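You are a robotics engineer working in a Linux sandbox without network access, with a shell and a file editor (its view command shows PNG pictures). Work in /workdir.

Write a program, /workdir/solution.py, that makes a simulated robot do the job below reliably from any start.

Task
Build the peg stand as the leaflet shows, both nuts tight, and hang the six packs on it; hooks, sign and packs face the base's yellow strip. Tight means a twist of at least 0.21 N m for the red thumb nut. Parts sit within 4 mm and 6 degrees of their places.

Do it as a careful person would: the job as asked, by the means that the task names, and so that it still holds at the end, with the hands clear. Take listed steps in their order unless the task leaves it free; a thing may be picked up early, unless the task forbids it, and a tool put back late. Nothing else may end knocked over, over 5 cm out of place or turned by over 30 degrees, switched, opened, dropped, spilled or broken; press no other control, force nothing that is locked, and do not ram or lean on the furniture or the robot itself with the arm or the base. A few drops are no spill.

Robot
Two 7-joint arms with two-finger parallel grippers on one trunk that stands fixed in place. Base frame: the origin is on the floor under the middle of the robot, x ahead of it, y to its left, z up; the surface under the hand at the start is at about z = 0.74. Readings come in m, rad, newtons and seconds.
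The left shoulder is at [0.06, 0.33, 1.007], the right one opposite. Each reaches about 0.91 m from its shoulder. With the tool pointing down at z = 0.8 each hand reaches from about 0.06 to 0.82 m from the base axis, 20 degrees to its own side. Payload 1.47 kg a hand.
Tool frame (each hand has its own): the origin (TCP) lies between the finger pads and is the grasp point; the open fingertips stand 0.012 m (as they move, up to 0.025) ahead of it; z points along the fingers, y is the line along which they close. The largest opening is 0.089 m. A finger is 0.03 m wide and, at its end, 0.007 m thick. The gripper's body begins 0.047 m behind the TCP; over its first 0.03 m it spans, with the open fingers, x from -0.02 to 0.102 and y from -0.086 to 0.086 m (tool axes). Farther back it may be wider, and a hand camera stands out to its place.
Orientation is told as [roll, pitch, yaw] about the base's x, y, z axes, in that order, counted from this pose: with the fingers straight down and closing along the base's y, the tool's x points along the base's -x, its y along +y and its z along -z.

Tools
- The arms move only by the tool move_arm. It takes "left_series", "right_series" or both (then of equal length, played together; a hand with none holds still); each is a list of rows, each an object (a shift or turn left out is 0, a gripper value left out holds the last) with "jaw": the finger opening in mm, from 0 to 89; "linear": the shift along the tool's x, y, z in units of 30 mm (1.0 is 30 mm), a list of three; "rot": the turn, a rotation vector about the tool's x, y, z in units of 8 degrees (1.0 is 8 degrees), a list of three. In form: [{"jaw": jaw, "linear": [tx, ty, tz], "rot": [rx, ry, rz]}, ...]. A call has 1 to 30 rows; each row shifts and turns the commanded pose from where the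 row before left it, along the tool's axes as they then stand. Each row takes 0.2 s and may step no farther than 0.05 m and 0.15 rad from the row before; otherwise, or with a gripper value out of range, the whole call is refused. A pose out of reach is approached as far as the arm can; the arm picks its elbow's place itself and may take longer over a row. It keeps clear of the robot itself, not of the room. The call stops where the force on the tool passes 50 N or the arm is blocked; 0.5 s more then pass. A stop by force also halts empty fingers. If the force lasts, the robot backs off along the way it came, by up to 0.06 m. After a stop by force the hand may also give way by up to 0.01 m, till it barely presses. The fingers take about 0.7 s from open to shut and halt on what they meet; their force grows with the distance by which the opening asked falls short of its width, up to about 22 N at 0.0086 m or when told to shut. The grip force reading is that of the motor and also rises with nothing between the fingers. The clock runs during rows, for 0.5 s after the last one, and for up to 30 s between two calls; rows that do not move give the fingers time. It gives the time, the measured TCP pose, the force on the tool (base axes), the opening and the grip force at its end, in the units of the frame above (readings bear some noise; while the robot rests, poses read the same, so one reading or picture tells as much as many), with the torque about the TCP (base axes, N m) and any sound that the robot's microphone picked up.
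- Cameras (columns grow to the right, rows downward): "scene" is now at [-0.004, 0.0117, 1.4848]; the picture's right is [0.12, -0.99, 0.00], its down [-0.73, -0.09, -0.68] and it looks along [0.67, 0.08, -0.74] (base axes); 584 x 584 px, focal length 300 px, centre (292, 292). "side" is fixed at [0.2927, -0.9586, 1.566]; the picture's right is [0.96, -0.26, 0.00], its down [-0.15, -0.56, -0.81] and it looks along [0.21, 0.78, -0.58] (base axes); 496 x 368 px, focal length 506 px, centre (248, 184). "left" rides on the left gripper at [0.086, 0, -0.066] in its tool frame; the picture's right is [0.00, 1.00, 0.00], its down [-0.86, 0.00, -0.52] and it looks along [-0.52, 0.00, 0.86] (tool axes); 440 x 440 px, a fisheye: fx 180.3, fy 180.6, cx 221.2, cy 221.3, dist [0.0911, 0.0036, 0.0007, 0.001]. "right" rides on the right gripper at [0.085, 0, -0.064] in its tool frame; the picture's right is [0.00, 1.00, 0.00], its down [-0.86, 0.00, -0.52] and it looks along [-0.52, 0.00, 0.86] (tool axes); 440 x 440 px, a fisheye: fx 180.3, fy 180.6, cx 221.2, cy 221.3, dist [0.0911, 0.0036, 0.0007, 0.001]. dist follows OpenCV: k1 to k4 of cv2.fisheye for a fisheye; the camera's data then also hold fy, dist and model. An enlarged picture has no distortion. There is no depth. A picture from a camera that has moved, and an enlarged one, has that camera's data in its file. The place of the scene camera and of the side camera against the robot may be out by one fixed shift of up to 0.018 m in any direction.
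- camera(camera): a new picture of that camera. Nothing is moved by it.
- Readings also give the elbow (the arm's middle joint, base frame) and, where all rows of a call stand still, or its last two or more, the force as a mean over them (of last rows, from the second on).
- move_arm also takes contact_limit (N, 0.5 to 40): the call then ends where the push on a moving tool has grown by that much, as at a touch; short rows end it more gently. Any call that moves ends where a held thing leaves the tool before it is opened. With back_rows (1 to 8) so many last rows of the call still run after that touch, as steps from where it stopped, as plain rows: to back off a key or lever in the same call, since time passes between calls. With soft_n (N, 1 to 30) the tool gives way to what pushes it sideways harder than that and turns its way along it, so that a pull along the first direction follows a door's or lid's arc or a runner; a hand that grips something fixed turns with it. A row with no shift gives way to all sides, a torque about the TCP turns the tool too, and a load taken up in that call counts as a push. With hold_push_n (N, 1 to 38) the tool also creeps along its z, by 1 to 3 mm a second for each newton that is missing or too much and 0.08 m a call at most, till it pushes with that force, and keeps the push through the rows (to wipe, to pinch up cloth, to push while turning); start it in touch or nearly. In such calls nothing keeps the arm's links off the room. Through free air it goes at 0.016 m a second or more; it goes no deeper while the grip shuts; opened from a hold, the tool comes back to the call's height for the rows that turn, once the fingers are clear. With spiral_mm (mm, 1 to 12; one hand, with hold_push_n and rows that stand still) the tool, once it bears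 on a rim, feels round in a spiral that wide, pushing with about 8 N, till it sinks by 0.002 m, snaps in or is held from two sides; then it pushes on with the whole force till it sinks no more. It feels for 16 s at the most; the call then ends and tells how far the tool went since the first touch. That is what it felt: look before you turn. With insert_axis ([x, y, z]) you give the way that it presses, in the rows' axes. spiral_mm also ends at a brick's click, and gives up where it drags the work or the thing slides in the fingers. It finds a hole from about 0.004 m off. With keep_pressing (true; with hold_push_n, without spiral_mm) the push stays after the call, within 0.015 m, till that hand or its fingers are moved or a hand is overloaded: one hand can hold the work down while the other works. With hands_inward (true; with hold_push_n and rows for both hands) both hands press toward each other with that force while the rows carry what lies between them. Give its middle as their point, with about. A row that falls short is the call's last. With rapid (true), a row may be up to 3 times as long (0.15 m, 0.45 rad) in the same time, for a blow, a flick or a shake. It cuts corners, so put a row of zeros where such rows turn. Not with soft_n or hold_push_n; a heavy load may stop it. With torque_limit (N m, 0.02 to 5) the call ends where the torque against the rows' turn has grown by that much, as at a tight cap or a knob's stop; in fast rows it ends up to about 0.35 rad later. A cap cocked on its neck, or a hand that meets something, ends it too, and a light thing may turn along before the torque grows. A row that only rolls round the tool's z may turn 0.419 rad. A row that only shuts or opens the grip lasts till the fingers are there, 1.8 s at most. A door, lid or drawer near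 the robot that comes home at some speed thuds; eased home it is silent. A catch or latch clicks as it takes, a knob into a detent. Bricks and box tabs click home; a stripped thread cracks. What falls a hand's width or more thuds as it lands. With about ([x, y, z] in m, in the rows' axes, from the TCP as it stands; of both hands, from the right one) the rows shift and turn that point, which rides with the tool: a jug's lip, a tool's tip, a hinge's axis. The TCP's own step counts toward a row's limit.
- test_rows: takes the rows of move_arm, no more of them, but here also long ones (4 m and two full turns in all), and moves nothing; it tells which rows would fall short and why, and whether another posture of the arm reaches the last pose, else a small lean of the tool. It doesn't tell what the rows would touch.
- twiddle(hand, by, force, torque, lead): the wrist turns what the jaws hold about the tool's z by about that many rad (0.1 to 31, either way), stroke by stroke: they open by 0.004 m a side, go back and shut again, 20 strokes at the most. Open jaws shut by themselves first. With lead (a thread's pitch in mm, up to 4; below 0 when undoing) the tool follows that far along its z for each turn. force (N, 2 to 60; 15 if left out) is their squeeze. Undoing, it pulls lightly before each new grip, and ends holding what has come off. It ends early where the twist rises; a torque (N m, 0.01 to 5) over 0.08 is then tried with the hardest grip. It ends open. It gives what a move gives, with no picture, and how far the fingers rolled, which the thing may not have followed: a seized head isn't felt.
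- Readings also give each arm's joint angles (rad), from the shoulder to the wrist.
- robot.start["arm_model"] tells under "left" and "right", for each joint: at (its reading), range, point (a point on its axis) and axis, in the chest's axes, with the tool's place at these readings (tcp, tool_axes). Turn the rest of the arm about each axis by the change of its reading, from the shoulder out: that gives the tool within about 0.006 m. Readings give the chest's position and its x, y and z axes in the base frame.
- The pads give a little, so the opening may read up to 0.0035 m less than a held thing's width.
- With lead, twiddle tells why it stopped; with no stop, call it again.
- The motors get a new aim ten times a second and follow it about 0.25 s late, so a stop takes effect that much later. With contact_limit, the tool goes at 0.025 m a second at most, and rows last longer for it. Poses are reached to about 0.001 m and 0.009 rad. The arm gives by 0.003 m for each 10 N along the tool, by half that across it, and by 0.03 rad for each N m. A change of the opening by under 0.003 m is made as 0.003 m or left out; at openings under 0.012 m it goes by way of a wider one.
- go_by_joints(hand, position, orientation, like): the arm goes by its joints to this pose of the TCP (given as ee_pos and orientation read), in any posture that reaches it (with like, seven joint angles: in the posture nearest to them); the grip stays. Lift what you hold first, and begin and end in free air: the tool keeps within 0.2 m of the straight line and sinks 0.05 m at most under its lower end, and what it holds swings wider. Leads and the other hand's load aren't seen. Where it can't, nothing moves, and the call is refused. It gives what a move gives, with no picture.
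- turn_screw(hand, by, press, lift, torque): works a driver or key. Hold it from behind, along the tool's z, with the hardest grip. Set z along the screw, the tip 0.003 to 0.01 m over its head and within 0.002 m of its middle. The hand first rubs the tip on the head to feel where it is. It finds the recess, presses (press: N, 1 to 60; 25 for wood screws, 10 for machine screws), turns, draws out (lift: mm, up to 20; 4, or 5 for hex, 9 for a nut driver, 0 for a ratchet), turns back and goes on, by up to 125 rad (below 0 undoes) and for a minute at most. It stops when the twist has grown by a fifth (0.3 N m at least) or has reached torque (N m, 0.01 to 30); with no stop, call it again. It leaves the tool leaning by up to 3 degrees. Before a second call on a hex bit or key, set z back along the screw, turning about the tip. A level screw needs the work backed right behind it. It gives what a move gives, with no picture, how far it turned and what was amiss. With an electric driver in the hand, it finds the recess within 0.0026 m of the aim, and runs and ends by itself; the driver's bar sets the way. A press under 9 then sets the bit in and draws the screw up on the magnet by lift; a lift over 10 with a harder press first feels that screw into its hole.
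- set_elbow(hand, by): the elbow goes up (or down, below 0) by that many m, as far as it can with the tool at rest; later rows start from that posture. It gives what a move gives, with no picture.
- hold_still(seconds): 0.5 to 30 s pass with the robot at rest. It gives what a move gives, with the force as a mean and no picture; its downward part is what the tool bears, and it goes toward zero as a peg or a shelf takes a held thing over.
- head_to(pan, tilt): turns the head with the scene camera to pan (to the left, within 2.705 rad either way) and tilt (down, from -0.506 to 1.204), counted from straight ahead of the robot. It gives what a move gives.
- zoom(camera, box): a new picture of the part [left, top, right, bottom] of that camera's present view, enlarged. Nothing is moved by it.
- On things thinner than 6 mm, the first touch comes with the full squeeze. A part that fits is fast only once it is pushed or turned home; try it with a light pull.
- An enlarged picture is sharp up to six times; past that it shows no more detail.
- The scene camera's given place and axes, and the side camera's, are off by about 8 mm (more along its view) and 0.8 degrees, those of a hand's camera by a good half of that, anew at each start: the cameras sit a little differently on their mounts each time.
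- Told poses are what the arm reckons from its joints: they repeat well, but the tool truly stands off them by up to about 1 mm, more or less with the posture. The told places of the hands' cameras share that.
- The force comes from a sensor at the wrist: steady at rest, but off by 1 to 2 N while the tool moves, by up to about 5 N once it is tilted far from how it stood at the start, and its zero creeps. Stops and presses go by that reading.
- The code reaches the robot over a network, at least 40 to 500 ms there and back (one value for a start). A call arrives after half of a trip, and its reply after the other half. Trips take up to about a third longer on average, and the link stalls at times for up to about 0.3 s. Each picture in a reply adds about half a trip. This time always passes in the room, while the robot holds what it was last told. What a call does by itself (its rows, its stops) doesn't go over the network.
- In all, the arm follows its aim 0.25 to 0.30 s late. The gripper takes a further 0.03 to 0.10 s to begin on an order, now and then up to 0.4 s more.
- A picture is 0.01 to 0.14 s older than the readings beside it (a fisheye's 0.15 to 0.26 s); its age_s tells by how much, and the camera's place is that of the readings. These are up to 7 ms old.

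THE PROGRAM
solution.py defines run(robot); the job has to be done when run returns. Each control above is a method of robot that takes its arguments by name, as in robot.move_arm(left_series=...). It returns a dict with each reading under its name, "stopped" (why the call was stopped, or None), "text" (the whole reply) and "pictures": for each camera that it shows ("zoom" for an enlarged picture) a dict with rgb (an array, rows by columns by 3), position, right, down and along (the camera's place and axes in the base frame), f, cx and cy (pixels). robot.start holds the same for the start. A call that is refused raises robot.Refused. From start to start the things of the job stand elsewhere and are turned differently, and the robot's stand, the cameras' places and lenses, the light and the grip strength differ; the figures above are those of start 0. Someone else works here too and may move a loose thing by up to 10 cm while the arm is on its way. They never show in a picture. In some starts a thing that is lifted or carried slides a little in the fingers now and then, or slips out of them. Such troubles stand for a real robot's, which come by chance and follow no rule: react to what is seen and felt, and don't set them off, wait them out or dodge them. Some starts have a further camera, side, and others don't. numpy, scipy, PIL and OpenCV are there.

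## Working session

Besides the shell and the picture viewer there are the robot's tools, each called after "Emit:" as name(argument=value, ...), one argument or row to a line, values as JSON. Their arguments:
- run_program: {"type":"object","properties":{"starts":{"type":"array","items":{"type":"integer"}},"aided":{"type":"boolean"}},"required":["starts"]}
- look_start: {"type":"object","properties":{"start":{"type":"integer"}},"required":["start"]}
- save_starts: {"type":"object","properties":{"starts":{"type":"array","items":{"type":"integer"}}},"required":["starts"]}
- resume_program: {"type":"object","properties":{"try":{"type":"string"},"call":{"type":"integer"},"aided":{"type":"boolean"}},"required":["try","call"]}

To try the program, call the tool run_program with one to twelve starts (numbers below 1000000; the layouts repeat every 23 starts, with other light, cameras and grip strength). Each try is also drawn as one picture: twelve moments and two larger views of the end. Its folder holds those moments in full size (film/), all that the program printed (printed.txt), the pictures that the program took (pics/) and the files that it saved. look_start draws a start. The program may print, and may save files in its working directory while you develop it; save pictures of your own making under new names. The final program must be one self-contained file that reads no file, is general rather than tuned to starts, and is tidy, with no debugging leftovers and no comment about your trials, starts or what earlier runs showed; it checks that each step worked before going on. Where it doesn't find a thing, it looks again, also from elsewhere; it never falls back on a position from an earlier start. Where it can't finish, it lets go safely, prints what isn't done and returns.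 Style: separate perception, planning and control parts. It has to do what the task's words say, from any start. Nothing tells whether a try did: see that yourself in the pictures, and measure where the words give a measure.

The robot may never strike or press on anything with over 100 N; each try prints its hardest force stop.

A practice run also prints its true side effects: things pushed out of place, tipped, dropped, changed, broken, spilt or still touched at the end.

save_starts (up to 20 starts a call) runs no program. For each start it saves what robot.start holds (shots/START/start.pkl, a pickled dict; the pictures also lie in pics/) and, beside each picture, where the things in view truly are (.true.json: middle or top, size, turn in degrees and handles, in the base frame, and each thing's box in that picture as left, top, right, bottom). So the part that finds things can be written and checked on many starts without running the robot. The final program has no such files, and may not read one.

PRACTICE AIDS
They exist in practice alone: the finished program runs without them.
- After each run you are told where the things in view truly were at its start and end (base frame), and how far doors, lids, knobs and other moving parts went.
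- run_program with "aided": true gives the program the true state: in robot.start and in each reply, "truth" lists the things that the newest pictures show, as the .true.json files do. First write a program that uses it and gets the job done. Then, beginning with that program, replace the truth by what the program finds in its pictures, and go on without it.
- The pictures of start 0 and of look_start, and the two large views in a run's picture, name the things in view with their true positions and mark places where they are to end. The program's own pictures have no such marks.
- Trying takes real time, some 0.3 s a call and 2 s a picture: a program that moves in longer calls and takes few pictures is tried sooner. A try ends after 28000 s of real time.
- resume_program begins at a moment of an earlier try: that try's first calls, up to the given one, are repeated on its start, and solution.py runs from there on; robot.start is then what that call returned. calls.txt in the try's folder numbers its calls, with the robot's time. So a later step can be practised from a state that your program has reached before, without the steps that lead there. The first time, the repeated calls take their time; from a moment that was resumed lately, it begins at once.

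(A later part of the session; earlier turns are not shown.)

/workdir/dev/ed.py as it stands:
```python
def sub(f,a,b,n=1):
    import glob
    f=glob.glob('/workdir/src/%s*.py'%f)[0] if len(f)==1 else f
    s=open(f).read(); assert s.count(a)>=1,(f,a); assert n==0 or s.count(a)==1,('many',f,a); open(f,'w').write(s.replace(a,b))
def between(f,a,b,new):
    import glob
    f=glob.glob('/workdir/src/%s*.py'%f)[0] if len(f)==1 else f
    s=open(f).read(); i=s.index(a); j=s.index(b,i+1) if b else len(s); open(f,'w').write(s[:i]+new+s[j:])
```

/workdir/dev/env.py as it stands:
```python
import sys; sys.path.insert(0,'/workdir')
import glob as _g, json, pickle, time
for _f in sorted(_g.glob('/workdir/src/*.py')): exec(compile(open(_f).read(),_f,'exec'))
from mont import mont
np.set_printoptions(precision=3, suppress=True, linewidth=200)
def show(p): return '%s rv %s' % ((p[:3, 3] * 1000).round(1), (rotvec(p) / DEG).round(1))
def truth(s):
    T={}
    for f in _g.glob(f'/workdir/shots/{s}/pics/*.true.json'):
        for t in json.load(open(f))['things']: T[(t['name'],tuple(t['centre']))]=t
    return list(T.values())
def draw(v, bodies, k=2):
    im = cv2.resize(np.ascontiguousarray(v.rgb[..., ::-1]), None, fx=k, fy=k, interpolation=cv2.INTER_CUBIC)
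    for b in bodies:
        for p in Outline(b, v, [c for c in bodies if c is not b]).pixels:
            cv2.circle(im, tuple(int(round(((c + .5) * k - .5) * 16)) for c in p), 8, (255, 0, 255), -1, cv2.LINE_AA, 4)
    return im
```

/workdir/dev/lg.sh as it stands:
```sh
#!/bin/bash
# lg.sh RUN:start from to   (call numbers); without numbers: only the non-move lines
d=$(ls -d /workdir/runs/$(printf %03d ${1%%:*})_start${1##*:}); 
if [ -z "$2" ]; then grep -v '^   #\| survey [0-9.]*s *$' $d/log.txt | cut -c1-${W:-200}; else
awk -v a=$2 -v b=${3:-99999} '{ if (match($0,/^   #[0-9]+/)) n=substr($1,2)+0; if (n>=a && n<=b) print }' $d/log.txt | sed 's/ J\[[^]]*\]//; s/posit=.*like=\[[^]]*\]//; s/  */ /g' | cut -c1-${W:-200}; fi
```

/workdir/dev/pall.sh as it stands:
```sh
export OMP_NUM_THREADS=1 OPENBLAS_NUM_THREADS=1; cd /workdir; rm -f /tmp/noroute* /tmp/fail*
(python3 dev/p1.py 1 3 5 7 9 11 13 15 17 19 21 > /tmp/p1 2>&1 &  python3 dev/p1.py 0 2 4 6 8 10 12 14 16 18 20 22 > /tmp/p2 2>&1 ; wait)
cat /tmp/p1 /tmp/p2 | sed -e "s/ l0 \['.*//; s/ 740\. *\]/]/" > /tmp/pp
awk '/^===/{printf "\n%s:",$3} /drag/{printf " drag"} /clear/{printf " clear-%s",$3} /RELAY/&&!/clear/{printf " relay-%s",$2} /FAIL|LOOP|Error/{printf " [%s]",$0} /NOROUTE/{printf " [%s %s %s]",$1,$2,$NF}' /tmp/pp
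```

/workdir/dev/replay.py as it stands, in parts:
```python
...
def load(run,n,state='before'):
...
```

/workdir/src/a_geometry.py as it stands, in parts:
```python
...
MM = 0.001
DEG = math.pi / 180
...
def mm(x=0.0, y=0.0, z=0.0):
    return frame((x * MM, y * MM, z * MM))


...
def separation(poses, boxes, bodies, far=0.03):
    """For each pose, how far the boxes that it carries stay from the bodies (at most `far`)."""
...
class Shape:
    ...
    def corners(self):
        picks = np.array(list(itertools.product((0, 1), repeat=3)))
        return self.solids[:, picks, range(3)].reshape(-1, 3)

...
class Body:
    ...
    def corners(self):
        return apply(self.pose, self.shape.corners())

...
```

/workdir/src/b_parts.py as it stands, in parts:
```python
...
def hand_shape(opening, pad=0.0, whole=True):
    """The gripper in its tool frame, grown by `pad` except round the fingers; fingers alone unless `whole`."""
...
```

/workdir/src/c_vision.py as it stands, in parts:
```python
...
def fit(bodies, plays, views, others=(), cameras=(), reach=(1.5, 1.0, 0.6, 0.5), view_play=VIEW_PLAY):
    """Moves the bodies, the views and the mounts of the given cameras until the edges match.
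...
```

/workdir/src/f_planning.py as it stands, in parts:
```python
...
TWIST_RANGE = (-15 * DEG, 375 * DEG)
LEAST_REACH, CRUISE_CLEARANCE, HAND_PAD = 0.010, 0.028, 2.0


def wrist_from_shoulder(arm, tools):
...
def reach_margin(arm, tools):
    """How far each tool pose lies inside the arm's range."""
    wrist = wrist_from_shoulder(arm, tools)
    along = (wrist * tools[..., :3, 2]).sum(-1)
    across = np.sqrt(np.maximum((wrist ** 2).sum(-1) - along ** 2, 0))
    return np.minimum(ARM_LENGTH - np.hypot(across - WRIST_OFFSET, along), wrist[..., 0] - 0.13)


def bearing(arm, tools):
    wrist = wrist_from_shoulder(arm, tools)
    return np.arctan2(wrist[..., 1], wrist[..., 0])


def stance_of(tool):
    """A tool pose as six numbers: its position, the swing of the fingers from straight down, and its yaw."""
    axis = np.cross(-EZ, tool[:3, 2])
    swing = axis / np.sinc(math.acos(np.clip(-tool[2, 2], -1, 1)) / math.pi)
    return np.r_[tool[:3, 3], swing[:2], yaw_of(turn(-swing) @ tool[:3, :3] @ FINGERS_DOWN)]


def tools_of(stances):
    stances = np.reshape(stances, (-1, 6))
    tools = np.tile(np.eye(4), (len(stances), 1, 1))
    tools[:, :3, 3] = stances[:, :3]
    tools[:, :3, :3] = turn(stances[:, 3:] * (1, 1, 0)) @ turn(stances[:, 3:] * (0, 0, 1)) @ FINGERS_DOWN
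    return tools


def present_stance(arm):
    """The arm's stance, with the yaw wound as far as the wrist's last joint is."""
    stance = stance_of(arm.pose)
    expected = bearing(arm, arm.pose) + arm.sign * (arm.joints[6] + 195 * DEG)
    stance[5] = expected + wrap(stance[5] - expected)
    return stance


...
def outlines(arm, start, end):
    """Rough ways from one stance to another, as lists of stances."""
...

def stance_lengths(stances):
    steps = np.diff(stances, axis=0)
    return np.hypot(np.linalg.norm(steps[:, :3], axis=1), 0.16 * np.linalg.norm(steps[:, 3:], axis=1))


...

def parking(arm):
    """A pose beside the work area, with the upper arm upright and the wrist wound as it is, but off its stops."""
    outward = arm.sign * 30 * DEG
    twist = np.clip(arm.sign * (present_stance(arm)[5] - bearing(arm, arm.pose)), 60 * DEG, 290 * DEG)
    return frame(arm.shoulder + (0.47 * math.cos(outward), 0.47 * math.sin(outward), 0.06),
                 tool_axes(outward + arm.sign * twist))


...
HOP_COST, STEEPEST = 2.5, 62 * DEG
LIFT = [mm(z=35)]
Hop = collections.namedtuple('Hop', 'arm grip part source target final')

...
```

View /workdir/runs/021_start269/film.png

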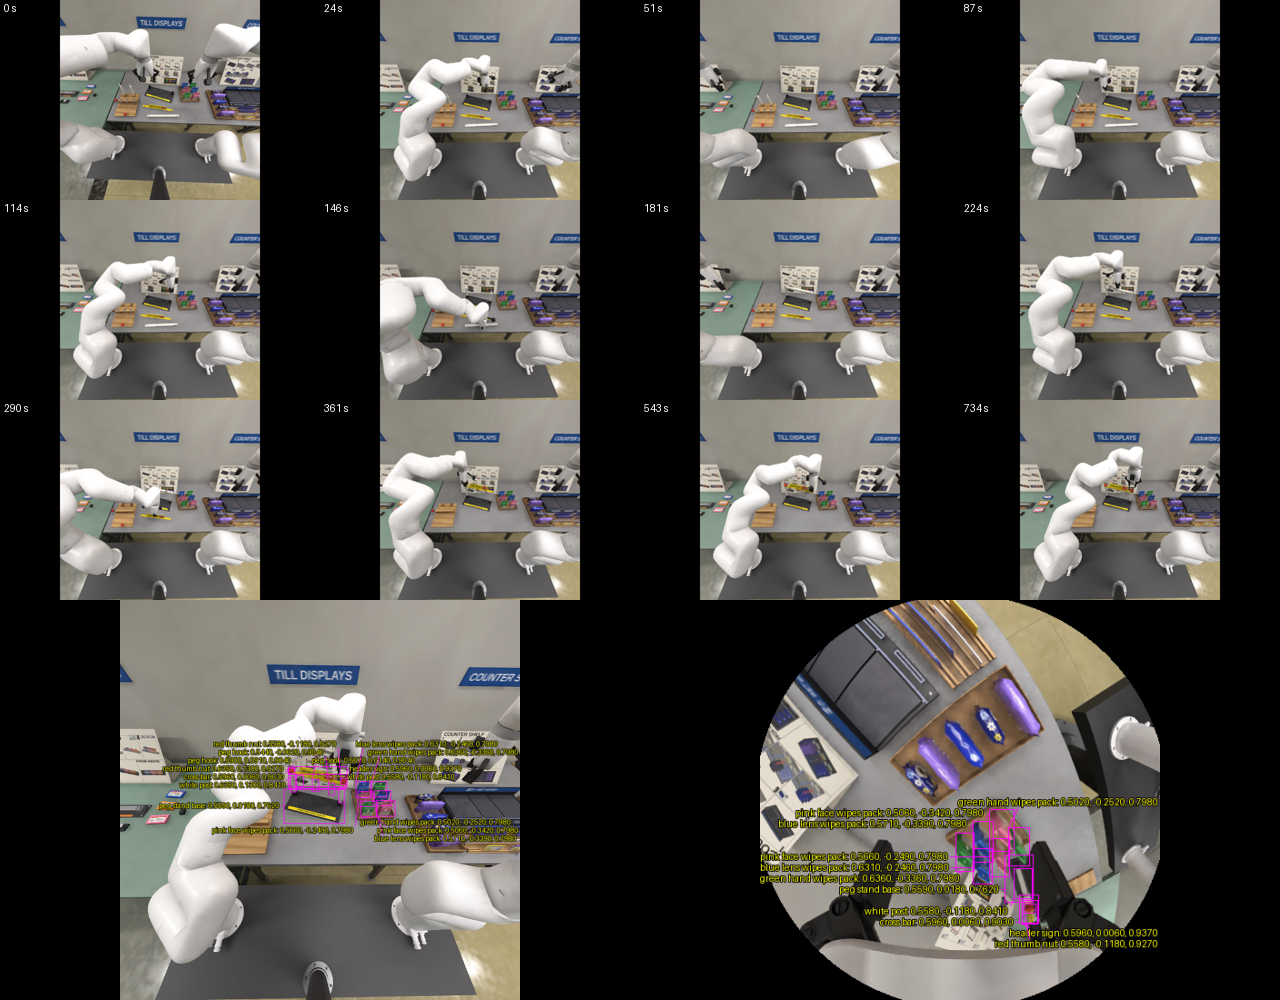

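```bash
cd /workdir && for s in 257 271; do echo "--- $s"; dev/lg.sh 21:$s | grep "align\|inspect\|confirm" | head -34 | sed 's/ [0-9.]*s / /; s/  */ /g'; done
```

```text
--- 257
 o0037 inspect post e[-0.5 -1.4 0.6] a0 t0/0
 o0049 align post e[-0.8 0.3 1. ] a-0 t0/0; base e[-0.6 -1.3 0. ] a-0 t0/0
 o0057 confirm True post e[-0.4 0.2 2.1] a1 t0/0
 o0066 inspect post e[-0.7 -0.4 -0.2] a0 t0/0
 o0078 align post e[-0.7 0.5 1.3] a-0 t0/0; base e[-1. -0.5 0. ] a-0 t0/0
 o0084 confirm True post e[-0.4 0.4 1.5] a0 t0/0
 o0095 inspect bar e[ 0.2 -0. 0.3] a1 t0/0
 o0106 align bar e[-0.3 -0.7 0.2] a0 t1/1; post e[-1.3 0.1 2.1] a1 t0/0; post e[0.1 0.3 1.5] a0 t0/0
 o0114 confirm True bar e[-0.2 -0.9 0.3] a-0 t0/0
 o0122 inspect hook e[-1.6 -1.3 0.2] a-1 t2/1
 o0132 align hook e[-0.9 -0.5 1.2] a0 t1/2; bar e[ 0.8 -0.6 0.4] a-0 t0/0
 o0141 confirm True hook e[-1.2 0.8 0.4] a-1 t4/2
 o0150 inspect hook e[-1.3 -0.9 0.9] a-2 t2/1
 o0162 align hook e[-1.1 -0.4 1.4] a-0 t2/3; bar e[-0.4 -0.4 0.5] a-0 t0/0
 o0170 confirm True hook e[-1.8 -0. 2.3] a1 t2/1
 o0179 inspect hook e[-1.9 -1.9 -0.1] a-2 t2/2
 o0188 align hook e[-0.9 -1. 0.6] a0 t1/2; bar e[-0.7 -0.3 0.5] a-0 t0/0
 o0195 confirm True hook e[-2. 0. 2.6] a1 t2/1
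 o0204 inspect sign e[-1.5 0.4 0.7] a0 t0/0
 o0214 align sign e[-0.9 -0.1 0.1] a0 t0/0; post e[-0.6 0. 2.1] a1 t0/0; post e[-0.6 0.3 1.5] a0 t0/0
 o0224 confirm True sign e[-0.3 0.5 1.3] a-0 t0/0
 o0233 inspect nut e[-0.3 0.6 -0. ] a4 t2/0
 o0253 inspect nut e[ 1.2 -1.4 5.5] a-10 t89/0
 o0261 inspect nut e[-0.6 0.9 -0. ] a-4 t2/0
 o0271 align nut e[-0.4 -0.7 2. ] a-6 t1/0; post e[ 0.5 -3.6 2.1] a1 t0/0
 o0288 inspect nut e[ 0.1 -2.2 2.9] a-4 t1/0
 o0309 inspect lack ['nut'] nut e[ 0.9 -0.2 0.1] a-8 t1/0
 o0318 inspect lack ['nut'] nut e[-0.3 0.4 0.4] a1 t4/0
--- 271
 o0037 inspect post e[-0.9 -0.5 0.2] a1 t0/0
 o0049 align post e[ -0.1 -0.1 -10.2] a-0 t0/0; base e[ 0.4 -1.8 -0. ] a1 t0/0
 o0056 confirm True post e[-0.5 -0.4 0.8] a1 t0/0
 o0065 inspect post e[-1.7 0.1 0.7] a-0 t0/0
 o0074 align post e[ 0.8 -0.5 2.4] a-0 t1/1; base e[-0.3 -1.4 0. ] a0 t0/0
 o0080 confirm True post e[-0.8 -0.7 1.6] a0 t0/0
 o0090 inspect bar e[-0.1 0.3 0.5] a0 t0/0
 o0099 align bar e[ 0.4 -0.1 0.1] a0 t0/0; post e[-0.1 -0.2 0.8] a1 t0/0; post e[-0.4 -0.6 1.6] a0 t0/0
 o0109 confirm True bar e[-0.1 -0.3 0.8] a0 t0/0
 o0118 inspect hook e[-1.4 -2.6 0.7] a-1 t2/1
 o0129 align hook e[-0.5 -0.6 1.8] a0 t2/1; bar e[-0.4 -0.9 0.9] a0 t0/0
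 o0137 confirm True hook e[-0.3 -0.6 2.2] a-0 t1/1
 o0146 inspect hook e[-1. -2.1 -0.2] a-2 t1/1
 o0155 align hook e[ 0.6 -0.6 1.9] a0 t1/1; bar e[-0.1 -4.8 1. ] a0 t0/0
 o0162 align hook e[ 0. -0.6 2.3] a0 t1/1; bar e[-0.8 -0.8 1. ] a0 t0/0
 o0170 confirm True hook e[-0.8 -1.3 2.1] a-0 t0/2
 o0179 inspect hook e[-1.1 -1.7 0.8] a-1 t1/1
 o0188 align hook e[-0. -2.1 0.3] a-0 t3/1; bar e[-0.8 -0.9 0.9] a0 t0/0
 o0195 confirm True hook e[-0.9 -0.1 1.9] a1 t1/1
 o0205 inspect sign e[-0.1 0.1 0.4] a0 t0/0
 o0216 align sign e[ 0.3 -0.2 0.5] a0 t0/0; post e[3.3 0.8 0.8] a0 t0/0; post e[ 2.4 -0.8 1.6] a0 t0/0
 o0226 align sign e[0.1 0.4 0.9] a-0 t2/2; post e[1.5 0.2 0.8] a1 t0/0; post e[ 2.2 -0.6 1.6] a2 t0/0
 o0235 confirm True sign e[ 0.3 -0.8 0.7] a1 t0/0
 o0244 inspect nut e[0.8 0.3 2.7] a-9 t1/0
 o0254 align nut e[ 1.2 -1.6 3.5] a3 t0/0; post e[-4.4 -2.2 0.8] a1 t0/0
 o0260 align nut e[ 1. -1.4 2.5] a4 t1/1; post e[0.5 5.1 0.8] a-1 t0/0
 o0267 align nut e[ 1.4 -1. 2.8] a3 t1/2; post e[-2.8 -2.9 0.8] a-2 t0/0
 o0284 inspect nut e[ 0.6 -1.8 3.3] a2 t2/0
 o0303 inspect MISHAP lack ['nut'] nut e[-42.4 65.5 -0. ] a-3 t2/0
 o0314 inspect lack ['nut'] nut e[-0.9 -0.9 0.8] a-10 t2/0
```

```bash
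cd /workdir && dev/lg.sh 21:271 250 280; dev/lg.sh 21:257 268 282
```

```text
 #250 345s L 1 jaw0 [660.8 381.7 771.3] y111 t0 F[ 0.3 0.3 -0.2] w28.1 
 #251 346s L 4 [660.9 382.1 806.1] y111 t0 F[ 0.1 0. -0.5] w28.1 
 #253 351s L 19 [582.2 156.1 982.4] y98 t0 F[0.4 0.5 0. ] w28.1 
 #254 352s L 3 conta=4 [582.5 157.4 967.9] y98 t0 F[ 0.3 0.2 -0.1] w28.1 
 o0254 align 0.1s nut e[ 1.2 -1.6 3.5] a3 t0/0; post e[-4.4 -2.2 0.8] a1 t0/0
 #256 354s L 2 conta=4 [575.6 156.4 962.3] y98 t0 F[0.5 0.1 0.6] w28.1 
 #257 355s L 3 conta=4 [576. 156.7 962.3] y98 t1 F[0.3 0.2 0.5] w28.1 row 2: TOUCH 
 #258 372s L 6 hold_=10 spira=4 [576.9 157.1 962.1] y97 t0 F[0.7 0.1 8.5] w28.1 first touch=[0.0007, 0.0007, -0.0001]
 #259 373s L 3 [575.4 158. 967.2] y98 t0 F[ 0.2 0.2 -0.4] w28.1 
 #260 374s L 1 conta=4 [575.5 156.1 970.5] y98 t1 F[ 0.2 0.1 -0.3] w28.1 
 o0260 align 0.1s nut e[ 1. -1.4 2.5] a4 t1/1; post e[0.5 5.1 0.8] a-1 t0/0
 #262 376s L 3 conta=4 [580.3 164.4 962.6] y99 t0 F[ 0.4 0.1 -0.3] w28.1 
 #263 376s L 1 conta=4 [580.1 163.9 962.5] y98 t1 F[ 0.4 0. -0.2] w28.1 
 #264 378s L 3 conta=4 [581.2 163.6 962.4] y98 t1 F[0.4 0.2 0.1] w28.1 row 3: TOUCH 
 #265 395s L 6 hold_=10 spira=4 [582.2 163.8 962.3] y97 t1 F[ 0.3 -0.1 7.3] w28.1 first touch=[0.0006, 0.0007, 0.0]
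 #266 396s L 3 [580.6 164.5 967.5] y98 t0 F[ 0.3 0.4 -0.3] w28.1 
 #267 397s L 1 conta=4 [580.7 164.4 970.7] y99 t1 F[ 0.3 0.3 -0.2] w28.1 
 o0267 align 0.1s nut e[ 1.4 -1. 2.8] a3 t1/2; post e[-2.8 -2.9 0.8] a-2 t0/0
 #269 399s L 3 conta=4 [577.2 154.7 962.5] y98 t0 F[ 0.3 0.3 -0.3] w28.1 
 #270 399s L 1 conta=4 [577.4 155. 962.4] y98 t1 F[ 0.2 0.1 -0.3] w28.1 
 #271 401s L 3 conta=4 [578.1 155.5 962.4] y98 t1 F[0.2 0.2 0.3] w28.1 row 3: TOUCH 
 #272 414s L 6 hold_=10 spira=4 [582.8 156.5 955.8] y98 t1 F[0. 0.5 0.7] w28.1 row 6: it sank and bears again, or is held from two sides first touch=[0.0037, 0.0013, -0.0064]
 #273 476s L twiddle by=25 lead=1.0 torqu=0.3 force=15 [582.2 157.3 953.4] y7 t1 F[ 0.1 0.1 -0.2] w41.6 ngers rolled=17.279
 #274 536s L twiddle by=25 lead=1.0 torqu=0.3 force=15 [581.1 158.2 952. ] y-3 t0 F[ 0.1 0.3 -0.1] w41.6 ngers rolled=15.882
 #275 571s L twiddle by=25 lead=1.0 torqu=0.3 force=15 [580.6 157.4 951.3] y125 t0 F[ 0. 0.2 -0.4] w41.1 the twist at the wrist rose to the torque asked for ngers rolled=4.957
 #276 572s L 1 jaw42 [580.6 157.4 951.3] y125 t0 F[ 0. 0.4 -0.4] w41.1 
left nut: the left nut did not run down tight
 #277 573s L 6 conta=10 [581. 157.3 981.9] y125 t0 F[ 0. 0.2 -0.3] w41.1 
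 #279 577s L 13 [ 468.8 566. 1065.2] y173 t0 F[0.2 0.5 0. ] w41.1 
 o0279 survey 0.5s 
== left nut #281 577s cpu 30s
 HOP left nut [581.6 156.8 922.4] y103 l1 -> [577.9 153.9 919. ] y98 l0 final grip [ 0. 0. 28.] y0 t0
 #268 435s L 4 [462.8 433.5 802.4] y85 t0 F[ 0.1 -0.5 -0.7] w27.6 
 #270 441s L 22 [596.4 164.5 982.6] y88 t0 F[ 0.1 -0.4 -0.5] w27.6 
 #271 442s L 3 conta=4 [596.4 165.7 968.6] y88 t0 F[ 0.1 -0.6 -0.6] w27.6 
 o0271 align 0.1s nut e[-0.4 -0.7 2. ] a-6 t1/0; post e[ 0.5 -3.6 2.1] a1 t0/0
 #273 444s L 2 conta=4 [598.2 162.7 959.9] y88 t1 F[ 0.5 -0.5 -0.4] w27.6 
 #274 445s L 1 conta=4 [597.3 164.1 959.5] y88 t1 F[ 0. -0.5 -0.5] w27.6 
 #275 446s L 3 conta=4 [597.5 164.3 958.5] y88 t2 F[ 0. -0.6 -0.2] w27.6 row 3: TOUCH 
 #276 459s L 6 hold_=10 spira=4 [598.2 169.6 951.8] y87 t2 F[ 0.1 -1.5 0.8] w27.6 row 6: it sank and bears again, or is held from two sides first touch=[-0.0004, 0.0056, -0.0065]
 #277 521s L twiddle by=25 lead=1.0 torqu=0.3 force=15 [596.4 167.9 949.4] y-18 t1 F[ 0. -0.6 -0.8] w41.3 ngers rolled=17.628
 #278 582s L twiddle by=25 lead=1.0 torqu=0.3 force=15 [596.9 167.3 948.1] y1 t1 F[ 0.2 -0.4 -0.8] w41.3 ngers rolled=15.359
 #279 616s L twiddle by=25 lead=1.0 torqu=0.3 force=15 [596.5 165.3 947.3] y119 t1 F[ 0. -0.3 -0.7] w41.3 the twist at the wrist rose to the torque asked for ngers rolled=4.922
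 #280 618s L 1 jaw42 [596.5 165.3 947.3] y119 t1 F[-0.1 -0.4 -0.8] w41.3 
left nut: the left nut did not run down tight
 #281 620s L 6 conta=10 [596.1 165.6 977.5] y119 t1 F[-0.2 -0.4 -0.8] w41.3 
```

```bash
cd /workdir && python3 dev/replay.py 21:271 254 216 155 49
```

```text
align <class 'numpy.ndarray'>
align <class 'numpy.ndarray'>
align <class 'numpy.ndarray'>
align <class 'numpy.ndarray'>
```

View /tmp/a.png

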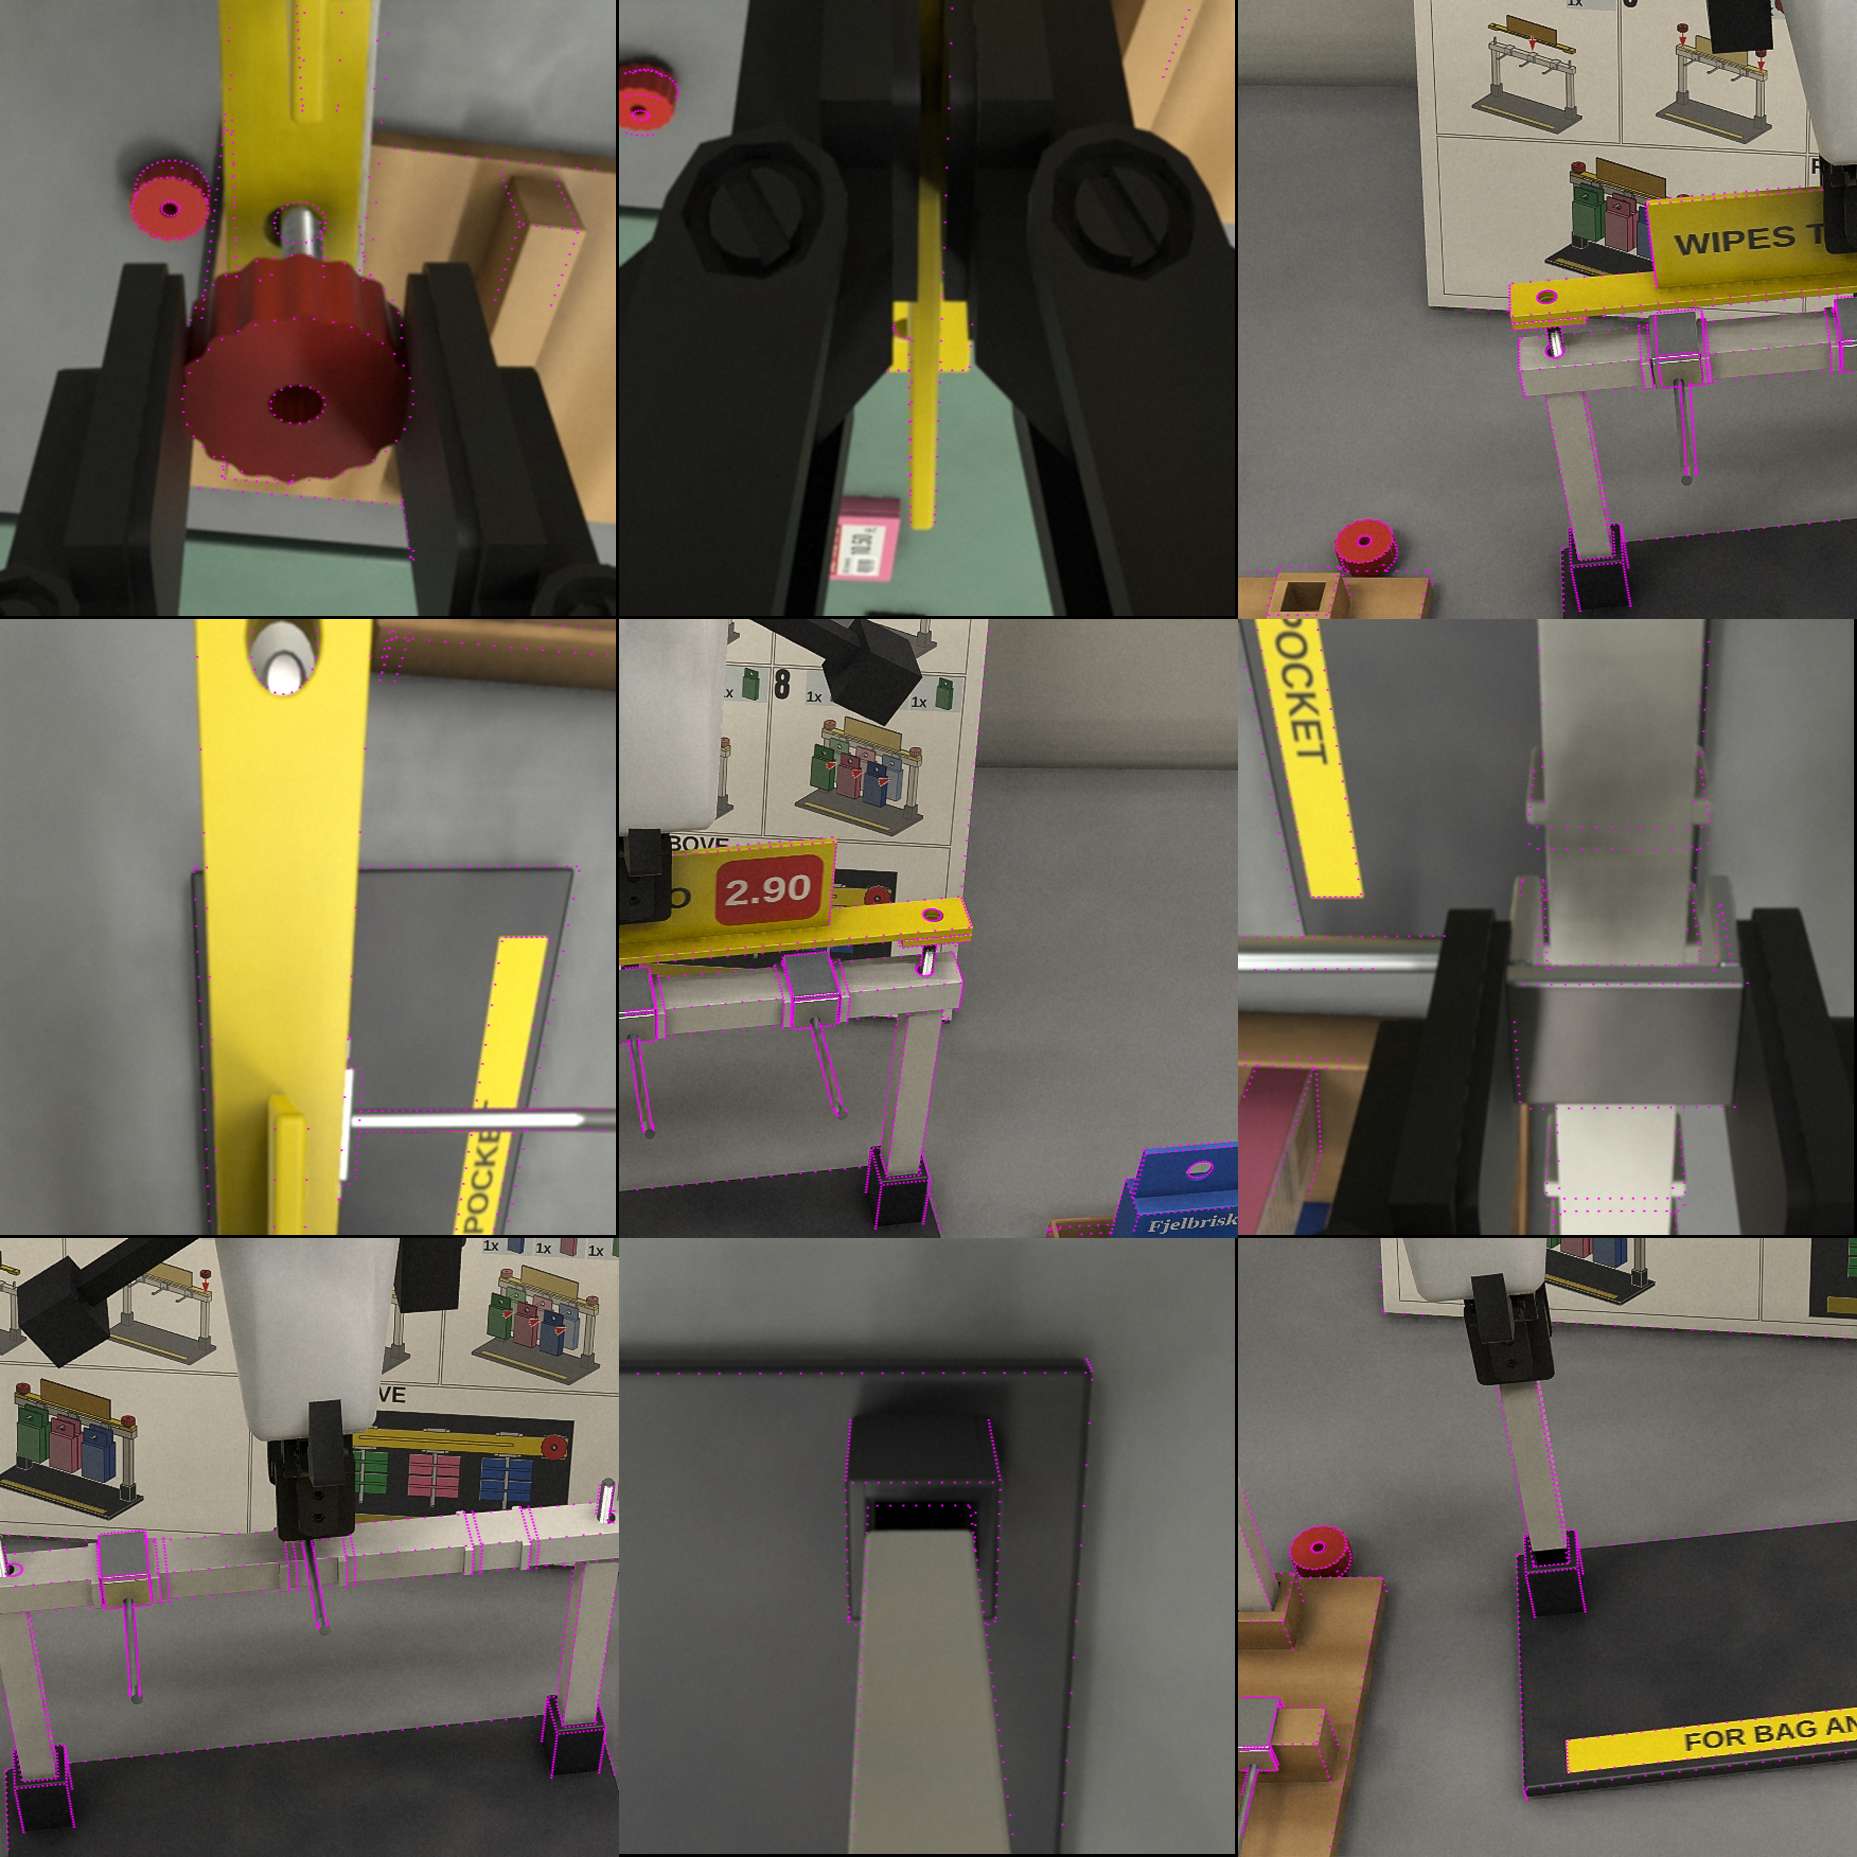

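```bash
cd /workdir
python3 - <<'E'
exec(open('dev/ed.py').read())
between('f','def stance_lengths(stances):','def parking(arm):','''def stance_gap(a, b):
    return np.linalg.norm((np.asarray(a) - b) * STANCE_SCALE, axis=-1)


def stances_along(way):
    return np.vstack([way[0]] + [np.linspace(a, b, 2 + int(stance_gap(a, b) / 0.012))[1:]
                                 for a, b in zip(way, way[1:]) if stance_gap(a, b) > MM])


class Passage:
    """The room that a tool and its load have between two stances."""

    def __init__(self, arm, start, end, obstacles):
        self.arm, self.ends, self.obstacles = arm, np.array([start, end]), obstacles
        self.end_room = self.room(tools_of(self.ends))[:, None]
        self.least_reach = min(LEAST_REACH, *reach_margin(arm, tools_of(self.ends))) - 2 * MM
        self.random = np.random.default_rng(2)

    def room(self, tools):
        arm = self.arm
        room = separation(tools, hand_shape(round(arm.width), HAND_PAD).solids, self.obstacles, CRUISE_CLEARANCE)
        if arm.held:
            room = np.minimum(room, separation(tools @ arm.offset, arm.held.shape.solids, self.obstacles,
                                               CRUISE_CLEARANCE))
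        return room

    def tolls(self, stances):
        """What it costs to pass through each stance: more close to things, endless too close or out of reach."""
        tools, from_ends = tools_of(stances), stance_gap(stances, self.ends[:, None])
        room = self.room(tools)
        needed = np.minimum((self.end_room - 1.5 * MM + 0.1 * from_ends).min(0), 0.008)
        wanted = np.minimum((self.end_room + 0.6 * from_ends).min(0), CRUISE_CLEARANCE)
        allowed = (room >= needed) & (reach_margin(self.arm, tools) >= self.least_reach)
        return np.where(allowed, 6 * np.maximum(wanted - room, 0), np.inf)

    def cost(self, way):
        return stance_gap(way[:-1], way[1:]).sum() + self.tolls(stances_along(way)).sum()

    def explore(self):
        """A way found by growing random trees from both ends until they meet, or None."""
        trees = [[[end]] for end in self.ends]
        for attempt in range(500):
            share, spread = self.random.uniform(-0.5, 1.5), self.random.choice((0.03, 0.08, 0.15))
            aim = self.ends[0] + np.clip(share, 0, 1) * (self.ends[1] - self.ends[0])
            aim = aim + spread * self.random.normal(size=6) * (1, 1, 1, 2, 2, 4)
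            tips = {}
            for side in (attempt % 2, 1 - attempt % 2):
                branch = trees[side][stance_gap([branch[-1] for branch in trees[side]], aim).argmin()]
                stances = stances_along([branch[-1], aim])
                free = np.argmax(np.r_[np.isinf(self.tolls(stances)), True])
                trees[side] += [[*branch, stance] for stance in stances[max(free - 1, 0):0:-4]]
                tips[side] = [*branch, stances[max(free - 1, 0)]]
                aim = tips[side][-1]
            if stance_gap(tips[0][-1], tips[1][-1]) < 2 * MM:
                return self.ease(tips[0] + tips[1][-2::-1])
        return None

    def ease(self, way):
        """The way made shorter and roomier by leaving out and shifting its corners."""
        for _ in range(150):
            if len(way) > 2:
                k = self.random.integers(1, len(way) - 1)
                shifted = way[k] + 0.012 * self.random.normal(size=6) / STANCE_SCALE
                way[k - 1:k + 2] = min(([way[k - 1], *corner, way[k + 1]] for corner in ([way[k]], [], [shifted])),
                                       key=self.cost)
        return way


def routes(arm, target, obstacles):
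    """Ways for the tool to a pose that keep it and its load clear of the obstacles, the best first."""
    start, end = present_stance(arm), stance_of(target)
    queue, passages = [], []
    for winding in range(-2, 3):
        wound = end + (0, 0, 0, 0, 0, 2 * math.pi * winding)
        twist = arm.sign * (wound[5] - bearing(arm, target))
        if TWIST_RANGE[0] < twist < TWIST_RANGE[1]:
            strain = 0.5 * max(0.0, abs(twist - math.pi) - 160 * DEG)
            passages.append(Passage(arm, start, wound, obstacles))
            queue += [(stance_gap(way[:-1], way[1:]).sum() + strain, passages[-1], way)
                      for way in outlines(arm, start, wound)]
    given = 0
    while queue and given < 8:
        queue.sort(key=lambda entry: -entry[0])
        cost, passage, way = queue.pop()
        if passage is None:
            given += 1
            yield [*tools_of(stances_along(way)), target]
        elif np.isfinite(toll := passage.tolls(stances_along(way)).sum()):
            queue.append((cost + toll, None, way))
    for passage in passages * 2:
        if way := passage.explore():
            yield [*tools_of(stances_along(way)), target]


''')
sub('f',"LEAST_REACH, CRUISE_CLEARANCE, HAND_PAD = 0.010, 0.028, 2.0\n","LEAST_REACH, CRUISE_CLEARANCE, HAND_PAD = 0.010, 0.028, 2.0\nSTANCE_SCALE = np.array([1, 1, 1, 0.16, 0.16, 0.16])\n")
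sub('f',"LIFT = [mm(z=35)]\n","")
E
python3 --version; time bash dev/pall.sh
```

```text
Python 3.13.15

1: clear-sign clear-bar drag
3: drag relay-nut [  FAIL right nut]
5:
7: drag relay-nut
9: relay-nut relay-nut
11: clear-sign drag relay-nut
13: clear-sign drag
15: clear-sign drag relay-nut relay-nut
17: drag
19: drag relay-nut
21: relay-nut
0: drag relay-nut
2: clear-sign clear-bar drag relay-nut
4: relay-nut
6: clear-sign drag
8: clear-sign drag relay-nut
10: drag relay-nut relay-nut relay-nut
12: clear-sign drag relay-nut relay-nut relay-nut
14:
16:
18: relay-nut
20: clear-sign drag relay-nut
22: drag relay-nut relay-nut
real	3m12.728s
user	5m42.898s
sys	0m6.080s
```

```bash
cd /workdir && python3 - <<'E'
import pickle,glob
r=pickle.load(open(glob.glob('runs/021_start269/o0283*')[0],'rb'))
print([k for k in r['before']['readings']])
E
cat runs/021_start269/calls.txt | tail -8 | cut -c1-300; ls runs/021_start269 | grep -v pkl; du -sh runs; df -h /workdir | tail -1
```

```text
['stopped', 'clock', 'left_ee_pos', 'left_orientation', 'left_wrist_force', 'left_ft_torque', 'left_grip_width', 'left_finger_force', 'left_joint angles', 'left_elbow', 'right_ee_pos', 'right_orientation', 'right_wrist_force', 'right_ft_torque', 'right_grip_width', 'right_finger_force', 'right_joint angles', 'right_elbow', 'chest position', 'chest axes', 'head pan, tilt', 'arm_model', "right joints allow a turn about the tool's z of", "left joints allow a turn about the tool's z of", 'left_mean force', 'right_mean force', 'stopped in row 8 (left hand)', 'stopped in row 6 (left hand)', 'the left tool went since the first touch', 'stopped in row 5 (left hand)', 'stopped in row 3 (left hand)', 'fingers rolled', 'strokes']
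279 624.3 s twiddle
280 685.7 s twiddle
281 729.6 s twiddle
282 730.4 s move_arm
283 731.6 s move_arm
284 731.6 s zoom
285 731.7 s zoom
286 734.0 s move_arm
calls.txt
film
film.png
log.txt
pics
printed.txt
solution.py
980M	runs
/dev/vda        252G  2.6G   79G   4% /
```

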